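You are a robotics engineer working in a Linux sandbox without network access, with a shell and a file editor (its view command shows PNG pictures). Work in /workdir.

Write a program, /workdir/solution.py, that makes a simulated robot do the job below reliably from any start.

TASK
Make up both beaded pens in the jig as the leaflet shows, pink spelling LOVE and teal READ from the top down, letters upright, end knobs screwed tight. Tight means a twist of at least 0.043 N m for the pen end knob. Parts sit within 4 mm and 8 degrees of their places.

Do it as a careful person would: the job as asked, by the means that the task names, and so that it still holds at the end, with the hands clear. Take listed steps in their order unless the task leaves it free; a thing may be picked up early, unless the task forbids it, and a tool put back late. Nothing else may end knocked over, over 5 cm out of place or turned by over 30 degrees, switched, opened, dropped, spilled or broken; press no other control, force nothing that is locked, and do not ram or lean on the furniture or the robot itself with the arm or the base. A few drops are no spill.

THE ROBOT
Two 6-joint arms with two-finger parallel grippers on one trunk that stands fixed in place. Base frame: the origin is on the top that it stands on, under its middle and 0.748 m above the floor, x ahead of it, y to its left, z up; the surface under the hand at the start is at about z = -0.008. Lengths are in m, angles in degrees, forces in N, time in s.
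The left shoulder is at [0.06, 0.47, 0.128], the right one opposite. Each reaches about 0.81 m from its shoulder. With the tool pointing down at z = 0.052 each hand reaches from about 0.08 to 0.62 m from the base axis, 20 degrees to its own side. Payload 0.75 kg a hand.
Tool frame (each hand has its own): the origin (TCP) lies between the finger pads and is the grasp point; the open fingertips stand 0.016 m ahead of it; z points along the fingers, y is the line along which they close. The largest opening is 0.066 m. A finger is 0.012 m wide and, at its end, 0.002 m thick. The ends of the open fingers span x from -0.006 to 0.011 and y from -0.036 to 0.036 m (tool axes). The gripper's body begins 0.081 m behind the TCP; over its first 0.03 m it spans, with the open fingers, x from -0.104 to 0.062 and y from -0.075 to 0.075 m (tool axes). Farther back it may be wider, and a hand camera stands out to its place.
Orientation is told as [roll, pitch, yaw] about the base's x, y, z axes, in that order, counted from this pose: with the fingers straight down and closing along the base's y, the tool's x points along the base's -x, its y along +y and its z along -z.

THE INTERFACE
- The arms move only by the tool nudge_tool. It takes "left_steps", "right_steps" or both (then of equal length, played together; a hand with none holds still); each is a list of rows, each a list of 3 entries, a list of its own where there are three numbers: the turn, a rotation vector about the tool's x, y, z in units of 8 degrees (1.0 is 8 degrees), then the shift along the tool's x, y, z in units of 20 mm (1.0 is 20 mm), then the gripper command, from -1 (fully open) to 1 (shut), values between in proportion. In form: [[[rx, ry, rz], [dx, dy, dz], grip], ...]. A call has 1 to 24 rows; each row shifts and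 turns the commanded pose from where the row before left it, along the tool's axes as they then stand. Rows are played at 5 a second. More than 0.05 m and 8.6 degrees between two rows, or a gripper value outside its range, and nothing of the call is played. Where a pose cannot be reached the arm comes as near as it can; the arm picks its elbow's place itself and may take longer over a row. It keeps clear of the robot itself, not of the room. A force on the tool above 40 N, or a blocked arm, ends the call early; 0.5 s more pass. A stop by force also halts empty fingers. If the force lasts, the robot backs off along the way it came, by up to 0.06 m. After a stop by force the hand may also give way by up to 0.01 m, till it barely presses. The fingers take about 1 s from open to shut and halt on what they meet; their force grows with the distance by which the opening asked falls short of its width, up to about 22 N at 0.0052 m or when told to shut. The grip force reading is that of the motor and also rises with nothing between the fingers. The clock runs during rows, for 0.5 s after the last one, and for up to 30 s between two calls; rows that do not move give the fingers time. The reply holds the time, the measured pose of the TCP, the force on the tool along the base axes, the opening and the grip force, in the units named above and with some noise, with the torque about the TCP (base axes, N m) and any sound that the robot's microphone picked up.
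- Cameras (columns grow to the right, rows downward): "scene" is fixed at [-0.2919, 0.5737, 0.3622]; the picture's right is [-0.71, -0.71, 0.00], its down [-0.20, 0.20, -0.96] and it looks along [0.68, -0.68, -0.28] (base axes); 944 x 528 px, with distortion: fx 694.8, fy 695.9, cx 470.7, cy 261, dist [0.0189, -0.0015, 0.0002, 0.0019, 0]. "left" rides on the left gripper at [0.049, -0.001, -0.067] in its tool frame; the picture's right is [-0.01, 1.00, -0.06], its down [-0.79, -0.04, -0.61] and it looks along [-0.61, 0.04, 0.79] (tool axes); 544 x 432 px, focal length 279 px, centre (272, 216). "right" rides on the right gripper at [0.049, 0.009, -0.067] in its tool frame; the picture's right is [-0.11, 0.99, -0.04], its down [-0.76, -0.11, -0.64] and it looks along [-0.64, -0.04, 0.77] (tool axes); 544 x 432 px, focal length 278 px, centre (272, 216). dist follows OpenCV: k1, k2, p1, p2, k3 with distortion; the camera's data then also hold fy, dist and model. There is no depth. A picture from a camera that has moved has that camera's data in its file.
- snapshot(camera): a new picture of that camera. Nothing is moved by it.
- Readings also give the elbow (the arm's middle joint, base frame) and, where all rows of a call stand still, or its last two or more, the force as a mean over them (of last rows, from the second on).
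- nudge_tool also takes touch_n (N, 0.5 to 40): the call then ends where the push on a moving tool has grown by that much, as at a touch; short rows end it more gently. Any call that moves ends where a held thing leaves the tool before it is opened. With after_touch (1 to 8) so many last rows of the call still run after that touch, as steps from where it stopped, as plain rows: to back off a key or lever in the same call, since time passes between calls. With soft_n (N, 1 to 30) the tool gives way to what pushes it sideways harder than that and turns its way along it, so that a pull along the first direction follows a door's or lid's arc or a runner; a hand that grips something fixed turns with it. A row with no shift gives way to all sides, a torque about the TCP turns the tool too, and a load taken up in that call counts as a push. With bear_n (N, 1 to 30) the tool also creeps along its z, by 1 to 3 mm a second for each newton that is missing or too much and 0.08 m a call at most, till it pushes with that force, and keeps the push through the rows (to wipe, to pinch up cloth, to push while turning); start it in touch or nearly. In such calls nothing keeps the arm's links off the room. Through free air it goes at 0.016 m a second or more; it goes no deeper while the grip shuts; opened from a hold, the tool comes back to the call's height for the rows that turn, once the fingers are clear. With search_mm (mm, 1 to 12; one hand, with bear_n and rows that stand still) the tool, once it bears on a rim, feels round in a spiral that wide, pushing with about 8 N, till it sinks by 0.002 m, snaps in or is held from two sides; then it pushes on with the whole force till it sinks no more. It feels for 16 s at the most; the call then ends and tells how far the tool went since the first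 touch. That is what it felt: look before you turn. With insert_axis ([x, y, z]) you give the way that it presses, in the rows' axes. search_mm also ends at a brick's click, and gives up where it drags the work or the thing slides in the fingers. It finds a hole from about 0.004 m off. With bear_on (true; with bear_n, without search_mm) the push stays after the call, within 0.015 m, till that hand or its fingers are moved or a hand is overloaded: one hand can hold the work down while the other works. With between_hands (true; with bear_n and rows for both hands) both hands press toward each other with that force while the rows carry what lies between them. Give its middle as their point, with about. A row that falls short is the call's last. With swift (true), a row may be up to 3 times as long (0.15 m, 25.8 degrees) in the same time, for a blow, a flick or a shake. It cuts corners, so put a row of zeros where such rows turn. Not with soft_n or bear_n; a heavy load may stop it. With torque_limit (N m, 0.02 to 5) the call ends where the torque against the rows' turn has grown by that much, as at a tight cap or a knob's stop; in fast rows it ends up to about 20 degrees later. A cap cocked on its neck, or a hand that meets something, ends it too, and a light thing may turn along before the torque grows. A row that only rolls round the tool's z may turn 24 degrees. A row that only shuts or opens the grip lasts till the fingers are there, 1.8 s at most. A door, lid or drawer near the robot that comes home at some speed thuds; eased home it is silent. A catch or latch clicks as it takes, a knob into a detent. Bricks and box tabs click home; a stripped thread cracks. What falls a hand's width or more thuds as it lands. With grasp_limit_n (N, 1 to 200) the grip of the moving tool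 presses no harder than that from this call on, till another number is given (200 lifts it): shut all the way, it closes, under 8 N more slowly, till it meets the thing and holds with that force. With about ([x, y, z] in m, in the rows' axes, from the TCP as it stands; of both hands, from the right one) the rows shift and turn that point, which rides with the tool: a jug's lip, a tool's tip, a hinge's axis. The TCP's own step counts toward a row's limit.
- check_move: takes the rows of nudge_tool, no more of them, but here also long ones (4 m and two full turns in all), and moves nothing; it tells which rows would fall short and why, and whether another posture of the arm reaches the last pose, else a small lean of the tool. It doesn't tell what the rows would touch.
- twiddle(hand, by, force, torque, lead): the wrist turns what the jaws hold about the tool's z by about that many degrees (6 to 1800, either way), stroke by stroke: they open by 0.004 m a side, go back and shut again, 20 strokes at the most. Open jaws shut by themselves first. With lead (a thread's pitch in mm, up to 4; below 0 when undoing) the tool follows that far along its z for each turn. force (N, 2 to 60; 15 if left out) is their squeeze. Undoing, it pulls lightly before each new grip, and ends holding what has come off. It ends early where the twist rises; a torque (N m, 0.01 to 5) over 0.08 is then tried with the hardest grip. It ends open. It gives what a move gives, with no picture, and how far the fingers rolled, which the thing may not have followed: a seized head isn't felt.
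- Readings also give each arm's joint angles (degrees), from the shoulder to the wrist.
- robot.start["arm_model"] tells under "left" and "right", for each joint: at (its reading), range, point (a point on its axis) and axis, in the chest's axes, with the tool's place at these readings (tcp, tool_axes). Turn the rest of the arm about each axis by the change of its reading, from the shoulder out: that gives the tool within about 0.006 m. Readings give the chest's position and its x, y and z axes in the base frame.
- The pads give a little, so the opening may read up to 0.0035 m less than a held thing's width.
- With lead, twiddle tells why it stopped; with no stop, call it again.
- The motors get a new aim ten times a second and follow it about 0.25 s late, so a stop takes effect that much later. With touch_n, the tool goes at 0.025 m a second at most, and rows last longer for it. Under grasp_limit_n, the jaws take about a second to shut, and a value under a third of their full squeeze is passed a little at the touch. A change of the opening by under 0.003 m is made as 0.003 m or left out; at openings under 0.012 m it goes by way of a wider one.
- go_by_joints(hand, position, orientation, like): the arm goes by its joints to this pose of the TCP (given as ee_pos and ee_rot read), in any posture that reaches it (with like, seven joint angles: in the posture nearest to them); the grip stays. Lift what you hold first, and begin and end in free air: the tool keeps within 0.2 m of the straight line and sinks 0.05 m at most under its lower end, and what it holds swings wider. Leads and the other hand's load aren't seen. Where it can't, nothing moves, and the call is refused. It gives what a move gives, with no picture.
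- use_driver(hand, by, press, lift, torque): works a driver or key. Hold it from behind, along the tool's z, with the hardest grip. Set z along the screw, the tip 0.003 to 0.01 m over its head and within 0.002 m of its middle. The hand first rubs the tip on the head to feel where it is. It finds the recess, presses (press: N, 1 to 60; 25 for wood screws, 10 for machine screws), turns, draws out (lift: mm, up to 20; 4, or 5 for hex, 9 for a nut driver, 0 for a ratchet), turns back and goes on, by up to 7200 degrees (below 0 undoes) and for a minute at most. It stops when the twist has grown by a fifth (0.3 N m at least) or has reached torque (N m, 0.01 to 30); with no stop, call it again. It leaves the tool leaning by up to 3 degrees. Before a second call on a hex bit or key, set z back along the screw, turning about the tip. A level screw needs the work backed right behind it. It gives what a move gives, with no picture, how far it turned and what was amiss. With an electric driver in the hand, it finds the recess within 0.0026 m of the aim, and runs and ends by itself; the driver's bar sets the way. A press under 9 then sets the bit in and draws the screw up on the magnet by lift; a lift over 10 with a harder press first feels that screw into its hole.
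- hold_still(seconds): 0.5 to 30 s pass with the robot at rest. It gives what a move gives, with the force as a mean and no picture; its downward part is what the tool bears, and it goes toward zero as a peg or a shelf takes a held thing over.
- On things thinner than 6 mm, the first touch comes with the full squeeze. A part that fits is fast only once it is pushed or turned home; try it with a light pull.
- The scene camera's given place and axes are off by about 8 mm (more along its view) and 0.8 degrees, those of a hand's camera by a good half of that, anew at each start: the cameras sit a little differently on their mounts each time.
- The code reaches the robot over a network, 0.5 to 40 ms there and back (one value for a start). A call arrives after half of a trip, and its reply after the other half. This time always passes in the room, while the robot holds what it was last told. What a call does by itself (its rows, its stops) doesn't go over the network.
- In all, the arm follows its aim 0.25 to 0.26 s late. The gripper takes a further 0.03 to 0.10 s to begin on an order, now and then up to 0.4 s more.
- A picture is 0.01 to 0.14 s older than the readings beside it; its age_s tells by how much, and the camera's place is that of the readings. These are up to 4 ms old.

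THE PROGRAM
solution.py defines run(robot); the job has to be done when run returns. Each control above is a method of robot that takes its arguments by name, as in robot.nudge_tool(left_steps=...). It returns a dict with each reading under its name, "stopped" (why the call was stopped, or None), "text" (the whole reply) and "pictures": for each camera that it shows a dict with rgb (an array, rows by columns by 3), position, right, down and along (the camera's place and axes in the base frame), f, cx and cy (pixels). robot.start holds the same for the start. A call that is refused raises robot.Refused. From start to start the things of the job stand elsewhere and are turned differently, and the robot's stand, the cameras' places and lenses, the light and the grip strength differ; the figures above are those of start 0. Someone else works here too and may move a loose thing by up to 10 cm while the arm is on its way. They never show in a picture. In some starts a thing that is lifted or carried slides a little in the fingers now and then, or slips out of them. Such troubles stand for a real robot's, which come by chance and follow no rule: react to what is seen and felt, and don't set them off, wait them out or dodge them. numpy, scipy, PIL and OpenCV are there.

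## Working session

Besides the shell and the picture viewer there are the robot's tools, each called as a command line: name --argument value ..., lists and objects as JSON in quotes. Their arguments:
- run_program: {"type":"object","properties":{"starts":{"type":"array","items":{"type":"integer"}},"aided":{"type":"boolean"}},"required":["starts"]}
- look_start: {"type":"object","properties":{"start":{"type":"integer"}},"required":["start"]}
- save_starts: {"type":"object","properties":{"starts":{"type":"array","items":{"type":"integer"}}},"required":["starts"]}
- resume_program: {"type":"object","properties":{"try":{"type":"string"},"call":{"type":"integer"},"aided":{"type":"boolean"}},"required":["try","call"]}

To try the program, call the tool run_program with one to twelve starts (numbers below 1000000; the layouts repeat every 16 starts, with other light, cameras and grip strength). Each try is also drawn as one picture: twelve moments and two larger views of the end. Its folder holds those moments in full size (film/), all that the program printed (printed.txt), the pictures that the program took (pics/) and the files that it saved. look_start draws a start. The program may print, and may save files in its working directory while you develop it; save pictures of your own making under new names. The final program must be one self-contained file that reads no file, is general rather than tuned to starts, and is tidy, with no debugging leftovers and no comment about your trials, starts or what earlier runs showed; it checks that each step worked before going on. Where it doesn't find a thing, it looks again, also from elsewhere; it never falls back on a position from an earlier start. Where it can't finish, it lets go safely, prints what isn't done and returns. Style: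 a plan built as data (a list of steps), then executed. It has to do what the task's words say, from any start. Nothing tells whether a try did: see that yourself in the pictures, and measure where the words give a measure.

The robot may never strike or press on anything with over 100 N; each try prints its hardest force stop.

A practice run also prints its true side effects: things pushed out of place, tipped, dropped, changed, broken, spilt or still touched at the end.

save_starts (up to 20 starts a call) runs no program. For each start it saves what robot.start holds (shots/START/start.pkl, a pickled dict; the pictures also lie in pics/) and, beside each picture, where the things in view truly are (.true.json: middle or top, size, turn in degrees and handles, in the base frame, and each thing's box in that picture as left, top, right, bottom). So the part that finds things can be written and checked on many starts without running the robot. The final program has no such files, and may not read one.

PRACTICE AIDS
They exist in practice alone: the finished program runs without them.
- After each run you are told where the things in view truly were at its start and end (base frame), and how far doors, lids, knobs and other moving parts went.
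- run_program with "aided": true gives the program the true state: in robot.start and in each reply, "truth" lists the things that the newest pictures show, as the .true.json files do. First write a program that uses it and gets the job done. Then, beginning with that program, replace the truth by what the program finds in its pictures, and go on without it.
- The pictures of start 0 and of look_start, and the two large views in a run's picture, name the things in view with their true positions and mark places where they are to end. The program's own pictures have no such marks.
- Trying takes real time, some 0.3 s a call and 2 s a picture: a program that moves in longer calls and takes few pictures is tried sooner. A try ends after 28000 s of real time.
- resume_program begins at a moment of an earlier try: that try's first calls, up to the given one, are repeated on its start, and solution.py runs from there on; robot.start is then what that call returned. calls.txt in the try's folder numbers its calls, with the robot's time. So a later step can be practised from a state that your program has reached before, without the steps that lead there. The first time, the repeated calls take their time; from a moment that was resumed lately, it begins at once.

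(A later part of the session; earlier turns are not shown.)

```bash
cd /workdir && cat tools/dbg.py tools/lib.py tools/ed.py tools/build.py tools/g.sh tools/s.py tools/j.py tools/t18.py
```

```text
import pickle,time
np.set_printoptions(suppress=True,linewidth=200,precision=3)
REC=[None]
def _f(a):
    if isinstance(a,(float,np.floating)): return f'{a:.3f}'.rstrip('0')
    if isinstance(a,np.ndarray): return '['+' '.join(_f(x) for x in a.ravel().astype(float))+']'
    if isinstance(a,(list,tuple)): return '('+' '.join(_f(x) for x in a)+')'
    return str(a)
def DBG(*a): print(f'#{len(REC[0].log)-1 if REC[0] else 0}',*[_f(x) for x in a],file=open('dbg.txt','a'))
class Rec:
    def __init__(s,robot):
        s.robot=robot;s.start=robot.start;s.Refused=robot.Refused;s.log=[];REC[0]=s;s.truth=[];s.add('start',{},robot.start)
    def add(s,name,kw,r):
        d={k:v for k,v in r.items() if k!='pictures'}
        d['pictures']={c:{k:v for k,v in p.items() if k!='rgb'} for c,p in r.get('pictures',{}).items()}
        if r.get('pictures') and 'truth' in r: s.truth=r['truth']
        s.log.append((name,dict(kw),d))
    def __getattr__(s,name):
        def f(**kw):
            r=getattr(s.robot,name)(**kw);s.add(name,kw,r)
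            if r['stopped']: DBG('STOP',name,r['stopped'])
            return r
        return f
    def save(s): pickle.dump(s.log,open('log.pkl','wb'))
def TR(name): return [t for t in REC[0].truth if name in t['name']]
def dump(b,name='state.pkl',**more):
    pickle.dump(dict(arms=[{k:v for k,v in a.__dict__.items() if k not in('robot','reply')} for a in b.arms],jig=b.jig,level=b.level,size=b.size,call=len(REC[0].log)-1,**more),open(name,'wb'))
LET=dict(red='L',orange='O',purple='V',white='E',blue='R',yellow='A',green='D')
KINDS=[Kind('barrel','pink'),Kind('barrel','teal')]+[Kind('bead',c,l) for c,l in LET.items()]+[Kind('bead','white','E')]+[Kind('knob','gold')]*2
def TT(name):
    for t in TR(name): DBG('TRUE',t['name'],np.array(t['centre']),t['yaw'],t['tilt'],t['foot_top_z'])
def observe(b,a,p,d=.14):
    o=b.other(a);o.opening=FULL_OPENING
    for dist in (d,d+.05,d+.12):
      for lean in (60,50,40):
        for dh in (0,-30,30):
            g=o.aimed_at(p,dist,o.bearing(p)+dh*DEG,lean*DEG)
            if b.can_be(o,g,.03,things=a.balls(a.q)): b.go(o,g);return o.look()
def save_all(b,tb,name='state.pkl',**more):
    dump(b,name,parts=[(p.kind.__dict__,p.pose,p.mark) for p in tb.parts],tops=b.tops,**more);DBG('SAVED',name)
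def restore(robot,d,name='state.pkl'):
    st=pickle.load(open(f'/workdir/runs/{d}/{name}','rb'));b=Bench(robot)
    for a,v in zip(b.arms,st['arms']):
        a.__dict__.update({k:x for k,x in v.items() if k not in('q','width')})
    b.jig,b.level,b.size,b.tops=st['jig'],st['level'],st['size'],st['tops']
    tb=Table(b,KINDS);tb.parts=[Part(Kind(**k),p,m) for k,p,m in st['parts']]
    return b,tb,st
def save_job(job,n):
    b,tb=job.bench,job.table
    dump(b,f's{n}.pkl',parts=[(p.kind.__dict__,p.pose,p.mark) for p in tb.parts],doubtful=[(p.kind.__dict__,p.pose,p.mark) for p in tb.doubtful],tops=b.tops,open_places=b.open_places,kinds=[k.__dict__ for k in tb.kinds])
def restore_job(robot,d,n):
    st=pickle.load(open(f'/workdir/runs/{d}/s{n}.pkl','rb'));job=Job(robot);b,tb=job.bench,job.table
    for a,v in zip(b.arms,st['arms']):
        a.__dict__.update({k:x for k,x in v.items() if k not in('q','width')})
    b.jig,b.level,b.size,b.tops,b.open_places=st['jig'],st['level'],st['size'],st['tops'],st['open_places']
    tb.parts=[Part(Kind(**k),p,m) for k,p,m in st['parts']];tb.doubtful=[Part(Kind(**k),p,m) for k,p,m in st['doubtful']];tb.kinds=[Kind(**k) for k in st['kinds']]
    return job
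def resume(robot,d,n,stop=99,sweep=False):
    job=restore_job(robot,d,n);b,tb=job.bench,job.table
    if sweep: tb.overview=[tb.scene(v) for a in b.arms for v in b.sweep(a)]
    for i,step in list(enumerate(PLAN))[n:stop]:
        DBG("STEP",i,step);save_job(job,i);job.carry_out(step)
    job.withdraw();return job
import glob,pickle,time,sys,os
exec(''.join(open(f).read() for f in sorted(glob.glob('/workdir/src/[0-9]*.py'))))
np.set_printoptions(suppress=True,linewidth=200)
class Fake:
    def __init__(s,L): s.start=L[0];s.cur=L[0]
    def snapshot(s,camera): return s.cur
def montage(ims,cols,out='/workdir/v/a.png'):
    H=max(i.shape[0] for i in ims);W=max(i.shape[1] for i in ims)
    ims=[np.pad(i,((0,H-i.shape[0]),(0,W-i.shape[1]),(0,0))) for i in ims]
    while len(ims)%cols: ims.append(ims[0]*0)
    cv2.imwrite(out,np.vstack([np.hstack(ims[i:i+cols]) for i in range(0,len(ims),cols)]))
def _f(a):
    if isinstance(a,(float,np.floating)): return f'{a:.3f}'.rstrip('0')
    if isinstance(a,np.ndarray): return '['+' '.join(_f(x) for x in a.ravel().astype(float))+']'
    if isinstance(a,(list,tuple)): return '('+' '.join(_f(x) for x in a)+')'
    return str(a)
def DBG(*a): print(*[_f(x) for x in a])
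class Run:
    """offline replay of a recorded run"""
    def __init__(s,d,state='state.pkl'):
        d=d if os.path.isdir(d) else '/workdir/runs/'+d
        s.dir=d;s.log=pickle.load(open(d+'/log.pkl','rb'))
        files=sorted(glob.glob(d+'/pics/*.png'),key=lambda f:int(os.path.basename(f).split('_')[0]))
        s.snaps=[i for i,l in enumerate(s.log) if l[0]=='snapshot']
        s.file=dict(zip(s.snaps,files[-len(s.snaps):]))
        s.start=s.log[0][2];s.queue=[1,2];s.bench=b=Bench(s)
        if os.path.exists(d+'/'+state):
            s.state=st=pickle.load(open(d+'/'+state,'rb'))
            for a,v in zip(b.arms,st['arms']): a.__dict__.update(v)
            b.jig,b.level,b.size=st['jig'],st['level'],st['size']
    def snapshot(s,camera):
        i=s.queue.pop(0);p=dict(s.log[i][2]['pictures'][camera]);p['rgb']=cv2.imread(s.file[i])[...,::-1].copy()
        return {'pictures':{camera:p}}
    def hand(s,i): return s.log[i][1]['camera']
    def view(s,i):
        a=s.bench.arms[s.hand(i)=='right']
        j=max(k for k in range(i) if 'left_ee_pos' in s.log[k][2]);a.note(s.log[j][2]);s.queue=[i];v=a.look();v.truth=s.log[i][2].get('truth',[]);v.i=i;return v
def draw(v,items=(),scale=1,box=None):
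    """items: (shape, base pose) ; returns bgr image turned upright"""
    im=np.clip(v.rgb[...,::-1],0,255).astype(np.uint8)
    x0,y0=0,0
    if box is not None:
        c,r=box;x0,y0=int(c[0]-r),int(c[1]-r);im=np.pad(im,((400,400),(400,400),(0,0)))[max(y0+400,0):max(y0+400,0)+2*r,max(x0+400,0):max(x0+400,0)+2*r]
    im=cv2.resize(im,None,fx=scale,fy=scale,interpolation=cv2.INTER_CUBIC)
    for sh,P in items:
        if isinstance(sh,np.ndarray): px=v.pixels(carry(P,sh.reshape(-1,3)))
        else:
            C=inv(v.pose)@P;pts,_,_,w=sh.outline(inv(C)[:3,3]);px=v.project(carry(C,pts[w>0]))
        for p in px:
            u,w=np.round((p-[x0,y0]+.5)*scale-.5).astype(int)
            if 0<=u<im.shape[1]-1 and 0<=w<im.shape[0]-1: im[w:w+1+(scale>1),u:u+1+(scale>1)]=(0,255,0)
    return im[::-1,::-1].copy()
LET=dict(red='L',orange='O',purple='V',white='E',blue='R',yellow='A',green='D')
def kind_of(t):
    c=t['name'].split()[0]
    return Kind('knob','gold') if 'knob' in t['name'] else Kind('bead',c,LET[c]) if 'bead' in t['name'] else Kind('barrel',c) if 'barrel' in t['name'] else None
KINDS=[Kind('barrel','pink'),Kind('barrel','teal')]+[Kind('bead',c,l) for c,l in LET.items()]+[Kind('bead','white','E')]+[Kind('knob','gold')]*2
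def layout(s):
    jig,T=pickle.load(open('/workdir/tools/layouts.pkl','rb'))[s]
    if s==14: jig[:2]=.37,-.11
    if s==4: jig[3]=-.11
    b=Bench(Fake([pickle.load(open(f'/workdir/shots/{s}/start.pkl','rb'))]));b.jig,b.level,b.size=jig_pose(jig),jig[2],jig[4]
    tb=Table(b,KINDS);rest=[t for t in T if 'rest' in t['name']][0]
    for t in T:
        k=kind_of(t)
        if not k: continue
        if k.form=='barrel':
            h=wrap(rest['yaw']+90,180)-90;P=lying(k,t['centre'],h*DEG,90*DEG,b.level+.011,b.size)@shift(-.0265*EZ)
        else: P=lying(k,t['centre'],t['yaw']*DEG,0,b.level,b.size)
        tb.parts.append(Part(k,P,1))
    return b,tb
def load_state(d,name='state.pkl'):
    R=Run(d,name);b=R.bench;st=R.state;b.tops=st['tops'];tb=Table(b,KINDS);tb.parts=[Part(Kind(**k),p,m) for k,p,m in st['parts']]
    b.open_places=st.get('open_places',b.open_places)
    return R,b,tb
def why(b,tb,part,n=8):
    rows=[]
    for arm,(tool,rank) in itertools.product(b.arms,grasps(part)):
        way=[tool,tool@shift(-.025*EZ),tool@shift(-.05*EZ),shift(.01*EZ)@tool];q=np.array([arm.joints_for(p) for p in way])
        jr=min(map(joint_room,q))/DEG;r0=b.room(arm,q,-2*MM,None,GAP)/MM;r1=b.room(arm,q,-2*MM,tb.things(but=part),GAP)/MM
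        rows.append((min(jr-1,r1.min()-2),arm.hand,round(heading_of(-tool[:,0])/DEG),rank,jr,r0,r1))
    for r in sorted(rows,key=lambda r:-r[0])[:n]: DBG(*r)
def sub(p,a,b):
    import glob
    p=glob.glob(f'/workdir/src/{p}*.py')[0];s=open(p).read();assert s.count(a)==1,(p,a,s.count(a));open(p,'w').write(s.replace(a,b))
def span(p,a,b,new):
    """replace from the start of a up to the start of b (b None: to the end)"""
    import glob
    p=glob.glob(f'/workdir/src/{p}*.py')[0];s=open(p).read();assert s.count(a)==1,(p,a,s.count(a));i=s.index(a);j=len(s) if b is None else s.index(b,i);open(p,'w').write(s[:i]+new+s[j:])
# usage: build.py [exp file]  -> solution.py ; with --final strips the DBG lines
import sys,glob,re
src=''.join(open(f).read() for f in sorted(glob.glob('/workdir/src/[0-9]*.py')))
if '--final' in sys.argv:
    src=''.join(l for l in src.splitlines(True) if not l.lstrip().startswith('DBG'))
    src=src.rstrip()+'\n'
else:
    src+=open('/workdir/tools/dbg.py').read()
    if len(sys.argv)>1: src+=open(sys.argv[1]).read()
    src+='\n_run=run\ndef run(robot):\n    r=Rec(robot)\n    try: _run(r)\n    except Exception:\n        import traceback;DBG(traceback.format_exc()[-900:]);print("CRASH")\n    finally: r.save()\n'
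compile(src,'solution.py','exec')
open('/workdir/solution.py','w').write(src)
#!/bin/bash
# usage: g.sh 028_0 from to  -> dbg lines between calls
awk -v a=$2 -v b=$3 '{n=substr($1,2)+0; if (n>=a && n<=b) print}' runs/${1/_/_start}/dbg.txt | cut -c1-${4:-190}
# usage: s.py cols scale run:call[,call..] ...  -> montage of the snapshots at (or last before) these calls
import sys,glob,pickle,os,cv2,numpy as np
cols=int(sys.argv[1]);sc=float(sys.argv[2]);ims=[]
for spec in sys.argv[3:]:
    d,calls=spec.split(':');d='/workdir/runs/'+d.replace('_','_start');log=pickle.load(open(d+'/log.pkl','rb'))
    files=sorted(glob.glob(d+'/pics/*.png'),key=lambda f:int(os.path.basename(f).split('_')[0]))
    snaps=[i for i,l in enumerate(log) if l[0]=='snapshot'];F=dict(zip(snaps,files[-len(snaps):]))
    for c in calls.split(','):
        i=max(k for k in snaps if k<=int(c));im=cv2.imread(F[i])
        if log[i][1]['camera']!='scene': im=im[::-1,::-1].copy()
        im=cv2.resize(im,None,fx=sc,fy=sc,interpolation=cv2.INTER_CUBIC if sc>1 else cv2.INTER_AREA)
        cv2.putText(im,f'{spec.split(":")[0]} #{i}',(3,14),0,.45,(255,255,0),1);ims.append(im)
H=max(i.shape[0] for i in ims);W=max(i.shape[1] for i in ims)
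ims=[np.pad(i,((0,H-i.shape[0]),(0,W-i.shape[1]),(0,0))) for i in ims]
while len(ims)%cols: ims.append(ims[0]*0)
cv2.imwrite('/workdir/v/a.png',np.vstack([np.hstack(ims[i:i+cols]) for i in range(0,len(ims),cols)]))
import pickle,sys
L=pickle.load(open('/workdir/runs/'+sys.argv[1].replace('_','_start')+'/log.pkl','rb'))
for i in range(int(sys.argv[2]),int(sys.argv[3])+1):
    n,kw,r=L[i]
    if n=='nudge_tool':
        h='left' if 'left_steps' in kw else 'right';j=r[h+'_joint angles']
        ex=[l for l in r['text'].splitlines() if not l.startswith(('left_','right_','chest','clock'))]
        print(i,h[0],len(kw[h+'_steps']),r[h+'_ee_pos'],j[:2]+j[3:],r[h+'_ft_force'],r[h+'_gripper_width'],*[e[:150] for e in ex])
exec(open('/workdir/tools/lib.py').read())
DBG=lambda *a:0
Table.bare=lambda s,p,sc:True
def desc(h):
    t=h.tool_for(h.part.pose);g=h.tool_for(h.goal);l=lambda t:round(np.arctan2(-t[2,0],-t[2,2])/DEG)
    return f'{h.arm.hand[0].upper()}{l(t)}'+'n'*int(h.opening<.023)+(f'>{round(angle_between(g[:3,2],-EZ)/DEG)}' if abs(abs(l(t))-angle_between(g[:3,2],-EZ)/DEG)>1.6 else '')+(f'[{h.cost:.0f}]' if h.cost>8 else '')
for s in map(int,sys.argv[1:]) if sys.argv[1:] else range(16):
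    b,tb=layout(s);J=Job.__new__(Job);J.bench,J.table=b,tb;H=J.hands=Hands(b,tb);out=[];t0=time.time()
    def find(kind,order):
        p=min((p for p in tb.parts if p.kind==kind),key=order);b.open_places.append(p.place.copy());return p
    def relay(part,T):
        try: h=H.choose_relay(part,T);out.append(f'({part.kind.paint[:2]}:{desc(h)})');part.pose=h.goal
        except Trouble: out.append(f'({part.kind.paint[:2]}:XXX)')
    tb.find=find;H.relay=relay
    for st in PLAN:
        if not any(p.kind==st.kind for p in tb.parts): continue
        if st.action=='free': J.free(st);continue
        T=J.target(st);part=find(st.kind,lambda p:H.choose(p,T) is None);h=H.choose(part,T)
        if not h: relay(part,T);h=H.choose(part,T)
        out.append(st.kind.paint[:2]+':'+(desc(h) if h else 'XXXXX'));tb.parts.remove(part);b.tops[st.pen]=PEN_TOP
        if st.action=='screw' and h:
            tips=J.on_axis(st.pen,st.height-1.5*MM)[:3,3]
            ways=[(arm,lean,sum(J.stroke(arm,hand_pose(tips,arm.bearing(tips),lean*DEG),st),[])) for arm in b.arms for lean in (0,8,15,22)]
            arm,lean,path=max(ways,key=lambda way:len(way[2])-.2*way[1]);out.append(f'<{7*len(J.stroke(h.arm,h.tool_for(h.goal,.004),st)[1])},{arm.hand[0]}{lean},{7*len(path)},{joint_room(arm.joints_for(arm.pose_at(path[len(path)//2])@shift(-.025*EZ)))/DEG:.0f}>')
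    print(s,*out,f'{time.time()-t0:.0f}s',flush=True)
```

View /workdir/start0/pics/000_scene.png

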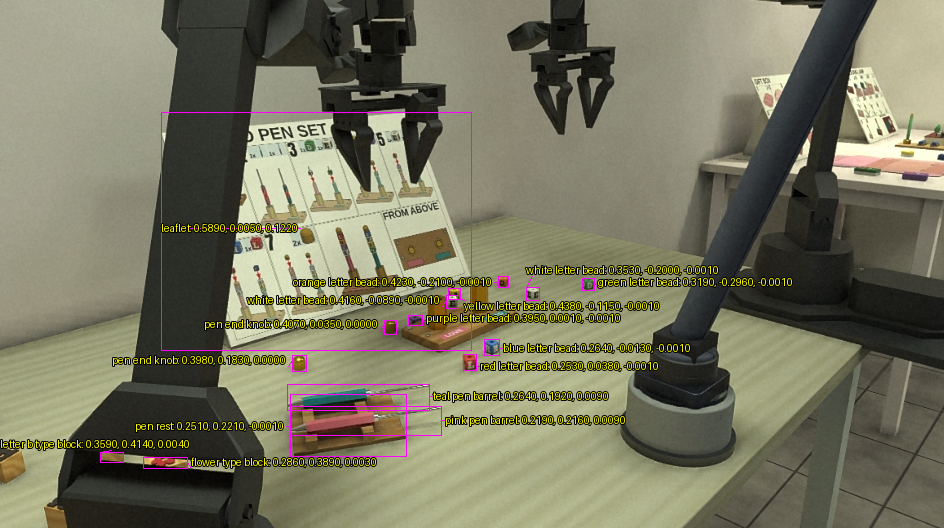

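```bash
cd /workdir && grep -v examine runs/028_start0/dbg.txt | cut -c1-210 | head -90
```

```text
#89 calib (12 12) 0.83 [0.35 -0.041 -0.007 0.018 0.967] [2.844 3.215 1.093 5.329 0.761]
#89 STEP 0 free the white E bead (pink pen)
#95 confirm white E bead [0.416 -0.091 -0.] 0.001 0.832 ()
#95 STEP 1 free the green D bead (teal pen)
#95 STEP 2 free the purple V bead (pink pen)
#103 confirm purple V bead [0.396 -0. 0.] 0.011 0.77 ()
#103 take purple V bead left 0.025 [55.121 51.763 48.662 -3.356 77.581 49.799] [73.235 32.463 84.52 -0.647 60.354 15.257] 7.048
#106   close in 0.746 0.757 [0.396 -0.001 0.]
#109   close in 0.745 0.707 [0.396 -0. 0.]
#131   watch  13.7 0.853 0.813 [2.597 0. 17.592] [-0.352 -0.044 0.326] 0.499
#133   watch SLID 13.7 0.785 0.763 [2.245 -0.044 17.918] [-0.318 -0.057 0.496] -0.384
#138   lower 6.5/0.0/0 4.4/0.6/0 1.9/0.9/-0 0.9/0.6/1 -0.2/0.5/1
#140 STEP 3 free the yellow A bead (teal pen)
#147 confirm yellow A bead [0.438 -0.117 -0.] 0.003 0.851 ()
#147 take yellow A bead right 0.025 [48.638 36.239 78.72 -13.824 61.156 -99.39] [74.409 35.102 80.043 6.708 77.646 12.556] 6.613
#151   close in 0.945 0.856 [0.438 -0.117 -0.]
#156   close in 0.925 0.818 [0.438 -0.117 0.]
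#168   watch  13.7 0.898 0.726 [3.04 0. 18.763] [0.12 0.073 -0.326] -1.937
#175   lower 4.9/0.0/0 1.8/0.8/-1 0.7/1.2/-0 0.3/0.9/-1
#177 STEP 4 free the orange O bead (pink pen)
#177 STEP 5 free the white E bead (teal pen)
#182 confirm white E bead [0.416 -0.091 -0.] 0.006 0.833 ()
#182 STEP 6 free the red L bead (pink pen)
#190 confirm red L bead [0.253 0.036 -0.001] 0.007 0.832 ()
#190 STEP 7 free the blue R bead (teal pen)
#197 confirm blue R bead [0.264 -0.014 -0.] 0.012 0.847 ()
#197 STEP 8 free the gold knob (pink pen)
#204 confirm gold knob [0.408 0.033 0.] 0.004 0.864 (0.367 0.086)
#204 STEP 9 free the gold knob (teal pen)
#208 confirm gold knob [0.408 0.033 0.001] 0.001 0.863 (0.344 0.035)
#208 STEP 10 seat the pink barrel (pink pen)
#212 confirm pink barrel [0.233 0.238 0.01] 90.236 0.731 ()
#212 take pink barrel left 0.025 [70.082 15.563 118.254 -22.722 70.101 -34.518] [44.348 25.684 106.683 96.614 38.398 -121.945] 5.142
#215   close in 0.853 0.911 [0.233 0.237 0.011]
#220   close in 0.849 0.85 [0.233 0.237 0.011]
#232   watch  12.1 0.722 0.799 [8.979 0. 19.973] [-0.21 -0.016 -0.118] 0.581
#259   lower 23.5/0.0/0 19.3/1.1/-1 14.5/1.0/-1 9.9/0.3/-0 7.0/0.7/0 0.8/0.4/-1 0.7/0.3/-0 0.1/0.4/-0
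#264   check 0.467 [0.056 1.213 -3.101]
#266   check 0.519 [0.48 0.278 2.24]
#266 STEP 11 seat the teal barrel (teal pen)
#270 confirm teal barrel [0.278 0.213 0.01] 89.749 0.834 ()
#270 take teal barrel left 0.025 [65.106 21.247 108.861 -24.298 71.871 -39.897] [73.7 37.165 85.184 -80.062 40.256 105.858] 5.282
#273   close in 0.944 0.877 [0.278 0.212 0.01]
#276   close in 0.947 0.88 [0.278 0.212 0.01]
#286   watch  12.1 0.91 0.751 [10.012 0. 17.881] [-0.141 0.124 -0.294] -0.407
#320   lower 24.5/0.0/0 24.4/0.9/2 20.4/1.2/2 12.9/0.2/0 10.2/0.4/2 4.7/0.3/1 0.1/0.2/1
#325   check 0.579 [0.298 -0.331 3.267]
#325 STEP 12 thread the white E bead (pink pen)
#332 confirm white E bead [0.352 -0.202 -0.] 0.009 0.842 ()
#332 take white E bead right 0.025 [53.46 14.314 119.202 -32.632 39.901 89.286] [65.955 32.498 67.221 -20.945 70.097 70.534] 5.022
#335   close in 0.889 0.757 [0.352 -0.202 -0.]
#338   close in 0.917 0.729 [0.353 -0.202 -0.]
#350   watch  13.7 0.879 0.858 [3.448 0. 15.081] [0.081 0.052 -0.118] 1.242
#356   rod [0.2 0.4 -0.5] 0.538
#362   watch SLID 13.7 0.903 0.822 [3.529 0.052 14.964] [0.341 0.002 -0.485] -0.
#386   lower 9.3/0.0/0 7.9/0.2/1 7.4/0.3/-2 6.0/0.5/-0 5.2/0.3/-1 1.0/0.5/0 1.0/0.2/-0 0.2/0.5/0
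#398   lower 56.1/0.0/0 46.7/0.9/-1 43.8/0.4/-1 40.4/0.6/-0 32.1/0.5/0 27.8/0.9/-1 19.9/0.8/-2 13.0/1.2/-1 10.3/0.8/-1 3.9/1.3/-0 0.8/0.6/-1 -1.2/0.8/-0
#403   check 0.833 [-0.138 0.076 -1.093]
#403 STEP 13 thread the green D bead (teal pen)
#407 confirm green D bead [0.318 -0.297 -0.] 0.006 0.849 ()
#407 take green D bead right 0.025 [49.507 4.908 133.624 -34.159 42.991 108.018] [44.97 15.306 95.153 24.694 53.026 -57.307] 4.632
#410   close in 0.872 0.902 [0.318 -0.297 -0.]
#417 TROUBLE thread the green D bead (teal pen) the green D bead is no longer where it was
#423 confirm green D bead [0.356 -0.368 0.] 0.012 0.825 ()
#423 take green D bead right 0.025 [25.901 1.816 134.524 -17.455 35.192 65.666] [48.211 19.169 86.794 13.946 62.712 -47.476] 4.767
#426   close in 0.89 0.885 [0.356 -0.368 -0.]
#431   close in 0.887 0.811 [0.356 -0.368 -0.]
#441   watch SLID 13.7 0.825 0.842 [2.234 0. 14.976] [-0.359 0.025 0.864] 1.078
#448   rod [3.9 -2.7 -0.2] 0.53
#462   lower 8.7/0.0/0 8.8/1.1/0 7.0/0.8/1 5.6/0.3/0 3.1/1.0/1 2.0/0.7/1 -0.0/0.4/1
#473   lower 56.0/0.0/0 50.4/0.2/-0 43.8/0.6/-0 35.8/0.3/-1 33.6/0.1/-0 27.8/0.9/-1 17.9/1.7/-0 14.9/1.0/0 9.0/0.6/-1 5.2/1.2/-0 -2.3/0.8/2
#478   check 0.728 [-0.255 -0.148 -1.052]
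#478 STEP 14 thread the purple V bead (pink pen)
#482 confirm purple V bead [0.199 0. -0.] 0.007 0.831 ()
#482 take purple V bead left 0.025 [74.575 26.575 96.541 -5.37 43.765 19.712] [54.775 31.957 63.898 9.479 72.769 -34.767] 4.297
#488   close in 0.857 0.818 [0.199 0. -0.]
#495   close in 0.875 0.715 [0.199 0. -0.001]
#513   watch SLID 13.7 0.793 0.794 [4.303 0. 16.32] [-0.693 -0.045 0.26] 0.448
#519   rod [-0.1 -0.1 -0.3] 0.507
#545   lower 9.5/0.0/0 9.0/0.6/-0 7.4/1.0/-0 6.7/0.2/0 4.8/0.4/0 4.8/0.4/-0 -1.6/1.1/0
#554   lower 40.3/0.0/0 34.2/1.0/1 32.7/1.2/1 26.2/0.5/-2 21.1/0.6/0 14.0/0.5/-0 9.4/0.7/0 2.1/2.1/-0 -1.9/0.5/1
#559   check 0.744 [0.403 0.459 -0.507]
#559 STEP 15 thread the yellow A bead (teal pen)
#566 confirm yellow A bead [0.16 -0.04 -0.001] 0.009 0.856 ()
#566 take yellow A bead right 0.025 [64.869 25.195 100.799 33.434 55.34 -104.569] [44.961 14.422 93.604 24.05 55.284 -56.201] 4.496
#569   close in 0.895 0.817 [0.159 -0.039 -0.001]
#574   close in 0.918 0.812 [0.159 -0.04 -0.001]
#586   watch  13.7 0.875 0.891 [3.537 0. 14.805] [-0.415 -0.006 0.143] 1.447
#592   rod [-0.3 -0.3 -0.2] 0.635
#602   lower 9.7/0.0/0 7.6/0.3/-0 4.3/0.3/-1 3.1/0.3/-1 0.1/0.7/-1
```

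```bash
cd /workdir && ls runs | tail -30; nproc; free -g; df -h /workdir | tail -1; du -sh runs; for s in 0 1 3 11; do tail -1 runs/028_start$s/calls.txt | cut -c1-100; grep -c snapshot runs/028_start$s/calls.txt; done
```

```text
011_start10
011_start11
011_start13
011_start3
011_start4
011_start6
012_start3
013_start3
014_start3
015_start0
015_start1
015_start10
015_start3
015_start4
016_start4
017_start4
018_start4
019_start4
020_start4
021_start3
022_start4
023_start4
024_start4
025_start4
026_start4
027_start4
028_start0
028_start1
028_start11
028_start3
2
               total        used        free      shared  buff/cache   available
Mem:               3           0           3           0           0           3
Swap:              0           0           0
/dev/vda        252G  3.1G   79G   4% /
1.7G	runs
1376 1804.7 s snapshot
446
792 1102.5 s nudge_tool
298
627 1332.3 s nudge_tool
267
148 360.8 s nudge_tool
60
```

```bash
cd /workdir && grep -v examine runs/028_start3/dbg.txt | cut -c1-230 | sed -n '/STEP 10/,$p' | head -60
```

```text
#149 STEP 10 seat the pink barrel (pink pen)
#153 confirm pink barrel [0.269 0.267 0.013] 89.592 0.688 ()
#153 take pink barrel left 0.026 [62.628 14.237 120.035 -25.701 69.498 -37.621] [70.979 19.426 116.201 -95.8 41.354 126.49] 5.033
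#156   close in 0.831 0.919 [0.269 0.267 0.014]
#161   close in 0.854 0.801 [0.269 0.267 0.013]
#169   watch  12.4 0.85 0.893 [8.961 0. 18.691] [0.151 -0.047 -0.065] -0.285
#184   lower 23.8/0.0/0 20.1/0.2/1 15.4/0.7/2 10.4/0.7/1 4.7/1.1/1 0.5/0.8/1
#189   check 0.532 [0.108 -0.177 0.507]
#189 STEP 11 seat the teal barrel (teal pen)
#193 confirm teal barrel [0.314 0.245 0.013] 89.826 0.781 ()
#193 take teal barrel left 0.026 [58.328 19.998 110.602 -27.079 71.148 -42.924] [73.456 31.181 95.302 -83.691 43.393 112.601] 5.185
#196   close in 0.872 0.889 [0.314 0.245 0.013]
#199   close in 0.887 0.894 [0.314 0.245 0.013]
#209   watch SLID 12.4 0.797 0.345 [7.995 0. 19.275] [1.929 -1.004 0.423] 3.104
#212   watch SLID 12.4 0.79 0.432 [9.924 -1.004 19.697] [0.571 0.17 -0.575] -3.556
#215   watch SLID 12.4 0.857 0.484 [10.495 -0.834 19.122] [0.607 -0.024 -0.459] -3.213
#223   lower 25.5/0.0/0 19.9/0.5/-0 15.8/0.9/1 11.8/1.1/-0 10.0/0.7/1 8.8/0.7/5 8.4/1.7/9
#225 TROUBLE seat the teal barrel (teal pen) it is not seen in its place
#306 TROUBLE seat the teal barrel (teal pen) the teal barrel was not found
#386 TROUBLE seat the teal barrel (teal pen) the teal barrel was not found
#466 TROUBLE seat the teal barrel (teal pen) the teal barrel was not found
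#546 TROUBLE seat the teal barrel (teal pen) the teal barrel was not found
#626 TROUBLE seat the teal barrel (teal pen) the teal barrel was not found
```

```bash
cd /workdir && grep -v examine runs/028_start0/dbg.txt | cut -c1-200 | sed -n '/STEP 20/,$p' | head -60
```

```text
#874 STEP 20 screw the gold knob (pink pen)
#881 confirm gold knob [0.4 0.181 0.] 0.001 0.857 (0.382 0.043)
#881 take gold knob left 0.025 [41.189 19.776 108.166 -4.67 38.554 16.501] [57.853 29.605 59.929 0.756 76.55 0.133] 3.656
#884   close in 0.925 0.852 [0.4 0.181 0.]
#897   close in 0.926 0.806 [0.4 0.181 -0.]
#907   watch  14.7 0.776 0.946 [1.91 0. 13.908] [-0.188 0.009 0.272] 2.95
#913   rod [-0.1 0.5 0.] 0.591
#933   watch SLID 14.7 0.778 0.895 [1.722 0.009 14.18] [0.521 0.094 -0.854] 1.842
#956   lower 9.6/0.0/0 9.1/0.2/0 6.8/0.3/-1 5.3/0.3/0 2.5/0.8/0 2.4/1.0/4 2.3/1.3/6
#963   check 0.865 [1.456 -0.486 3.788]
#963   strokes right 8 25
#1008   turned 84 0.016 14.4 [4.6 5. 3.6] [-1.339 -0.231 -0.164]
#1013   turned 168 0.017 14.4 [-3.4 -5.1 -0.1] [-1.416 0.859 0.286]
#1025   turned 252 0.012 14.7 [2.5 3.1 2.3] [-0.429 0.175 -0.968]
#1030   turned 336 0. 14.6 [-3.8 -5.3 -0.1] [-1.888 0.258 0.293]
#1056   turned 420 0.011 13.3 [3.2 3.2 6.3] [0.014 -0.473 8.182]
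#1061   turned 504 0.004 13.3 [-2.7 -4.1 10.7] [1.512 1.206 7.453]
#1075   turned 588 0.009 14. [1.9 3.8 -0.6] [-2.117 -0.573 3.875]
#1080   turned 672 0.023 14. [-2.3 -5.3 -3.3] [-1.481 0.24 5.352]
#1094   turned 756 -0.005 15. [1.9 3. -0.1] [-1.733 -0.652 -0.514]
#1099   turned 840 0.012 15. [-3.5 -6.6 -2.7] [0.972 -0.86 1.67]
#1115   turned 924 0.029 14.8 [2.5 3.9 -0.3] [-1.97 -1.029 -0.801]
#1120   turned 1008 0.018 14.7 [-3. -5.5 -3.] [-0.288 -0.767 4.692]
#1134   turned 1092 0.012 14.7 [1.6 1.2 1.5] [-1.142 0.047 -0.523]
#1139   turned 1176 0.024 14.6 [-2.6 -5.9 -0.2] [-0.4 -0.419 0.087]
#1159   turned 1260 0.001 15. [0.1 -0.4 0.5] [-0.88 -1.174 -0.723]
#1164   turned 1344 0.002 15. [-3.5 -6.5 0.8] [-0.308 0.606 0.41]
#1184   turned 1428 0.008 14.3 [3.5 6.7 0.9] [-2.807 -1.75 -3.583]
#1214   turned 1512 0.031 14.3 [-2.9 -6.5 -3.7] [0.469 0.136 4.543]
#1234   turned 1596 -0.001 15. [4. 7.4 0.4] [-3.008 -0.978 0.555]
#1239   turned 1680 0.017 15. [-3.6 -5.4 -3.2] [0.839 0.552 6.388]
#1251   turned 1764 0.016 14.6 [4.1 6. 2.3] [-1.961 -1.896 -1.717]
#1256   turned 1848 0.027 14.6 [-2.8 -5.8 -2.2] [0.942 -0.011 1.991]
#1293   turned 1932 0.087 15. [2.1 4.4 1.3] [-0.685 -1.101 -1.183]
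#1296 STEP 21 screw the gold knob (teal pen)
#1303 confirm gold knob [0.408 0.033 0.001] 0.001 0.871 (0.356 0.077)
#1303 take gold knob left 0.025 [44.334 36.588 81.246 25.296 47.55 -58.916] [62.237 39.64 45.033 -1.153 71.506 4.754] 6.6
#1306   close in 0.854 0.871 [0.408 0.033 0.001]
#1317   close in 0.903 0.825 [0.408 0.033 0.]
#1333   watch SLID 14.2 0.788 0.956 [3.017 0. 13.688] [-1.06 -0.023 0.384] 1.571
#1339   rod [-0.5 0.3 0.3] 0.564
#1368   lower 8.8/0.0/0 9.4/0.4/0 7.6/1.1/2 6.3/1.4/-0 4.7/1.1/1 4.0/1.3/-1 5.2/1.9/2 1.9/0.2/5 1.9/0.1/4 1.9/0.2/2 2.0/1.2/4 1.8/0.1/6
#1369   watch SLID 14.2 0.836 0.944 [1.958 -0.023 14.072] [0.364 0.092 -0.366] 0.697
#1369   MISSED 4.227
#1372   watch SLID 14.6 0.803 0.807 [2.322 0.07 13.706] [0.454 0.192 0.795] 0.372
#1376   rod [6.1 2.4 0.7] 0.25
#1376 TROUBLE screw the gold knob (teal pen) the end of the teal rod is not seen
#1376 TROUBLE screw the gold knob (teal pen) there is no room to lay the gold knob down
#1376 TROUBLE screw the gold knob (teal pen) there is no room to lay the gold knob down
#1376 TROUBLE screw the gold knob (teal pen) there is no room to lay the gold knob down
#1376 TROUBLE screw the gold knob (teal pen) there is no room to lay the gold knob down
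#1376 TROUBLE screw the gold knob (teal pen) there is no room to lay the gold knob down
#1376 Traceback (most recent call last):
  File "solution.py", line 1922, in run
    try: _run(r)
         ~~~~^^^
  File "solution.py", line 1851, in run
    job.withdraw()
    ~~~~~~~~~~~~^^
  File "solution.py", line 1836, in withdraw
```

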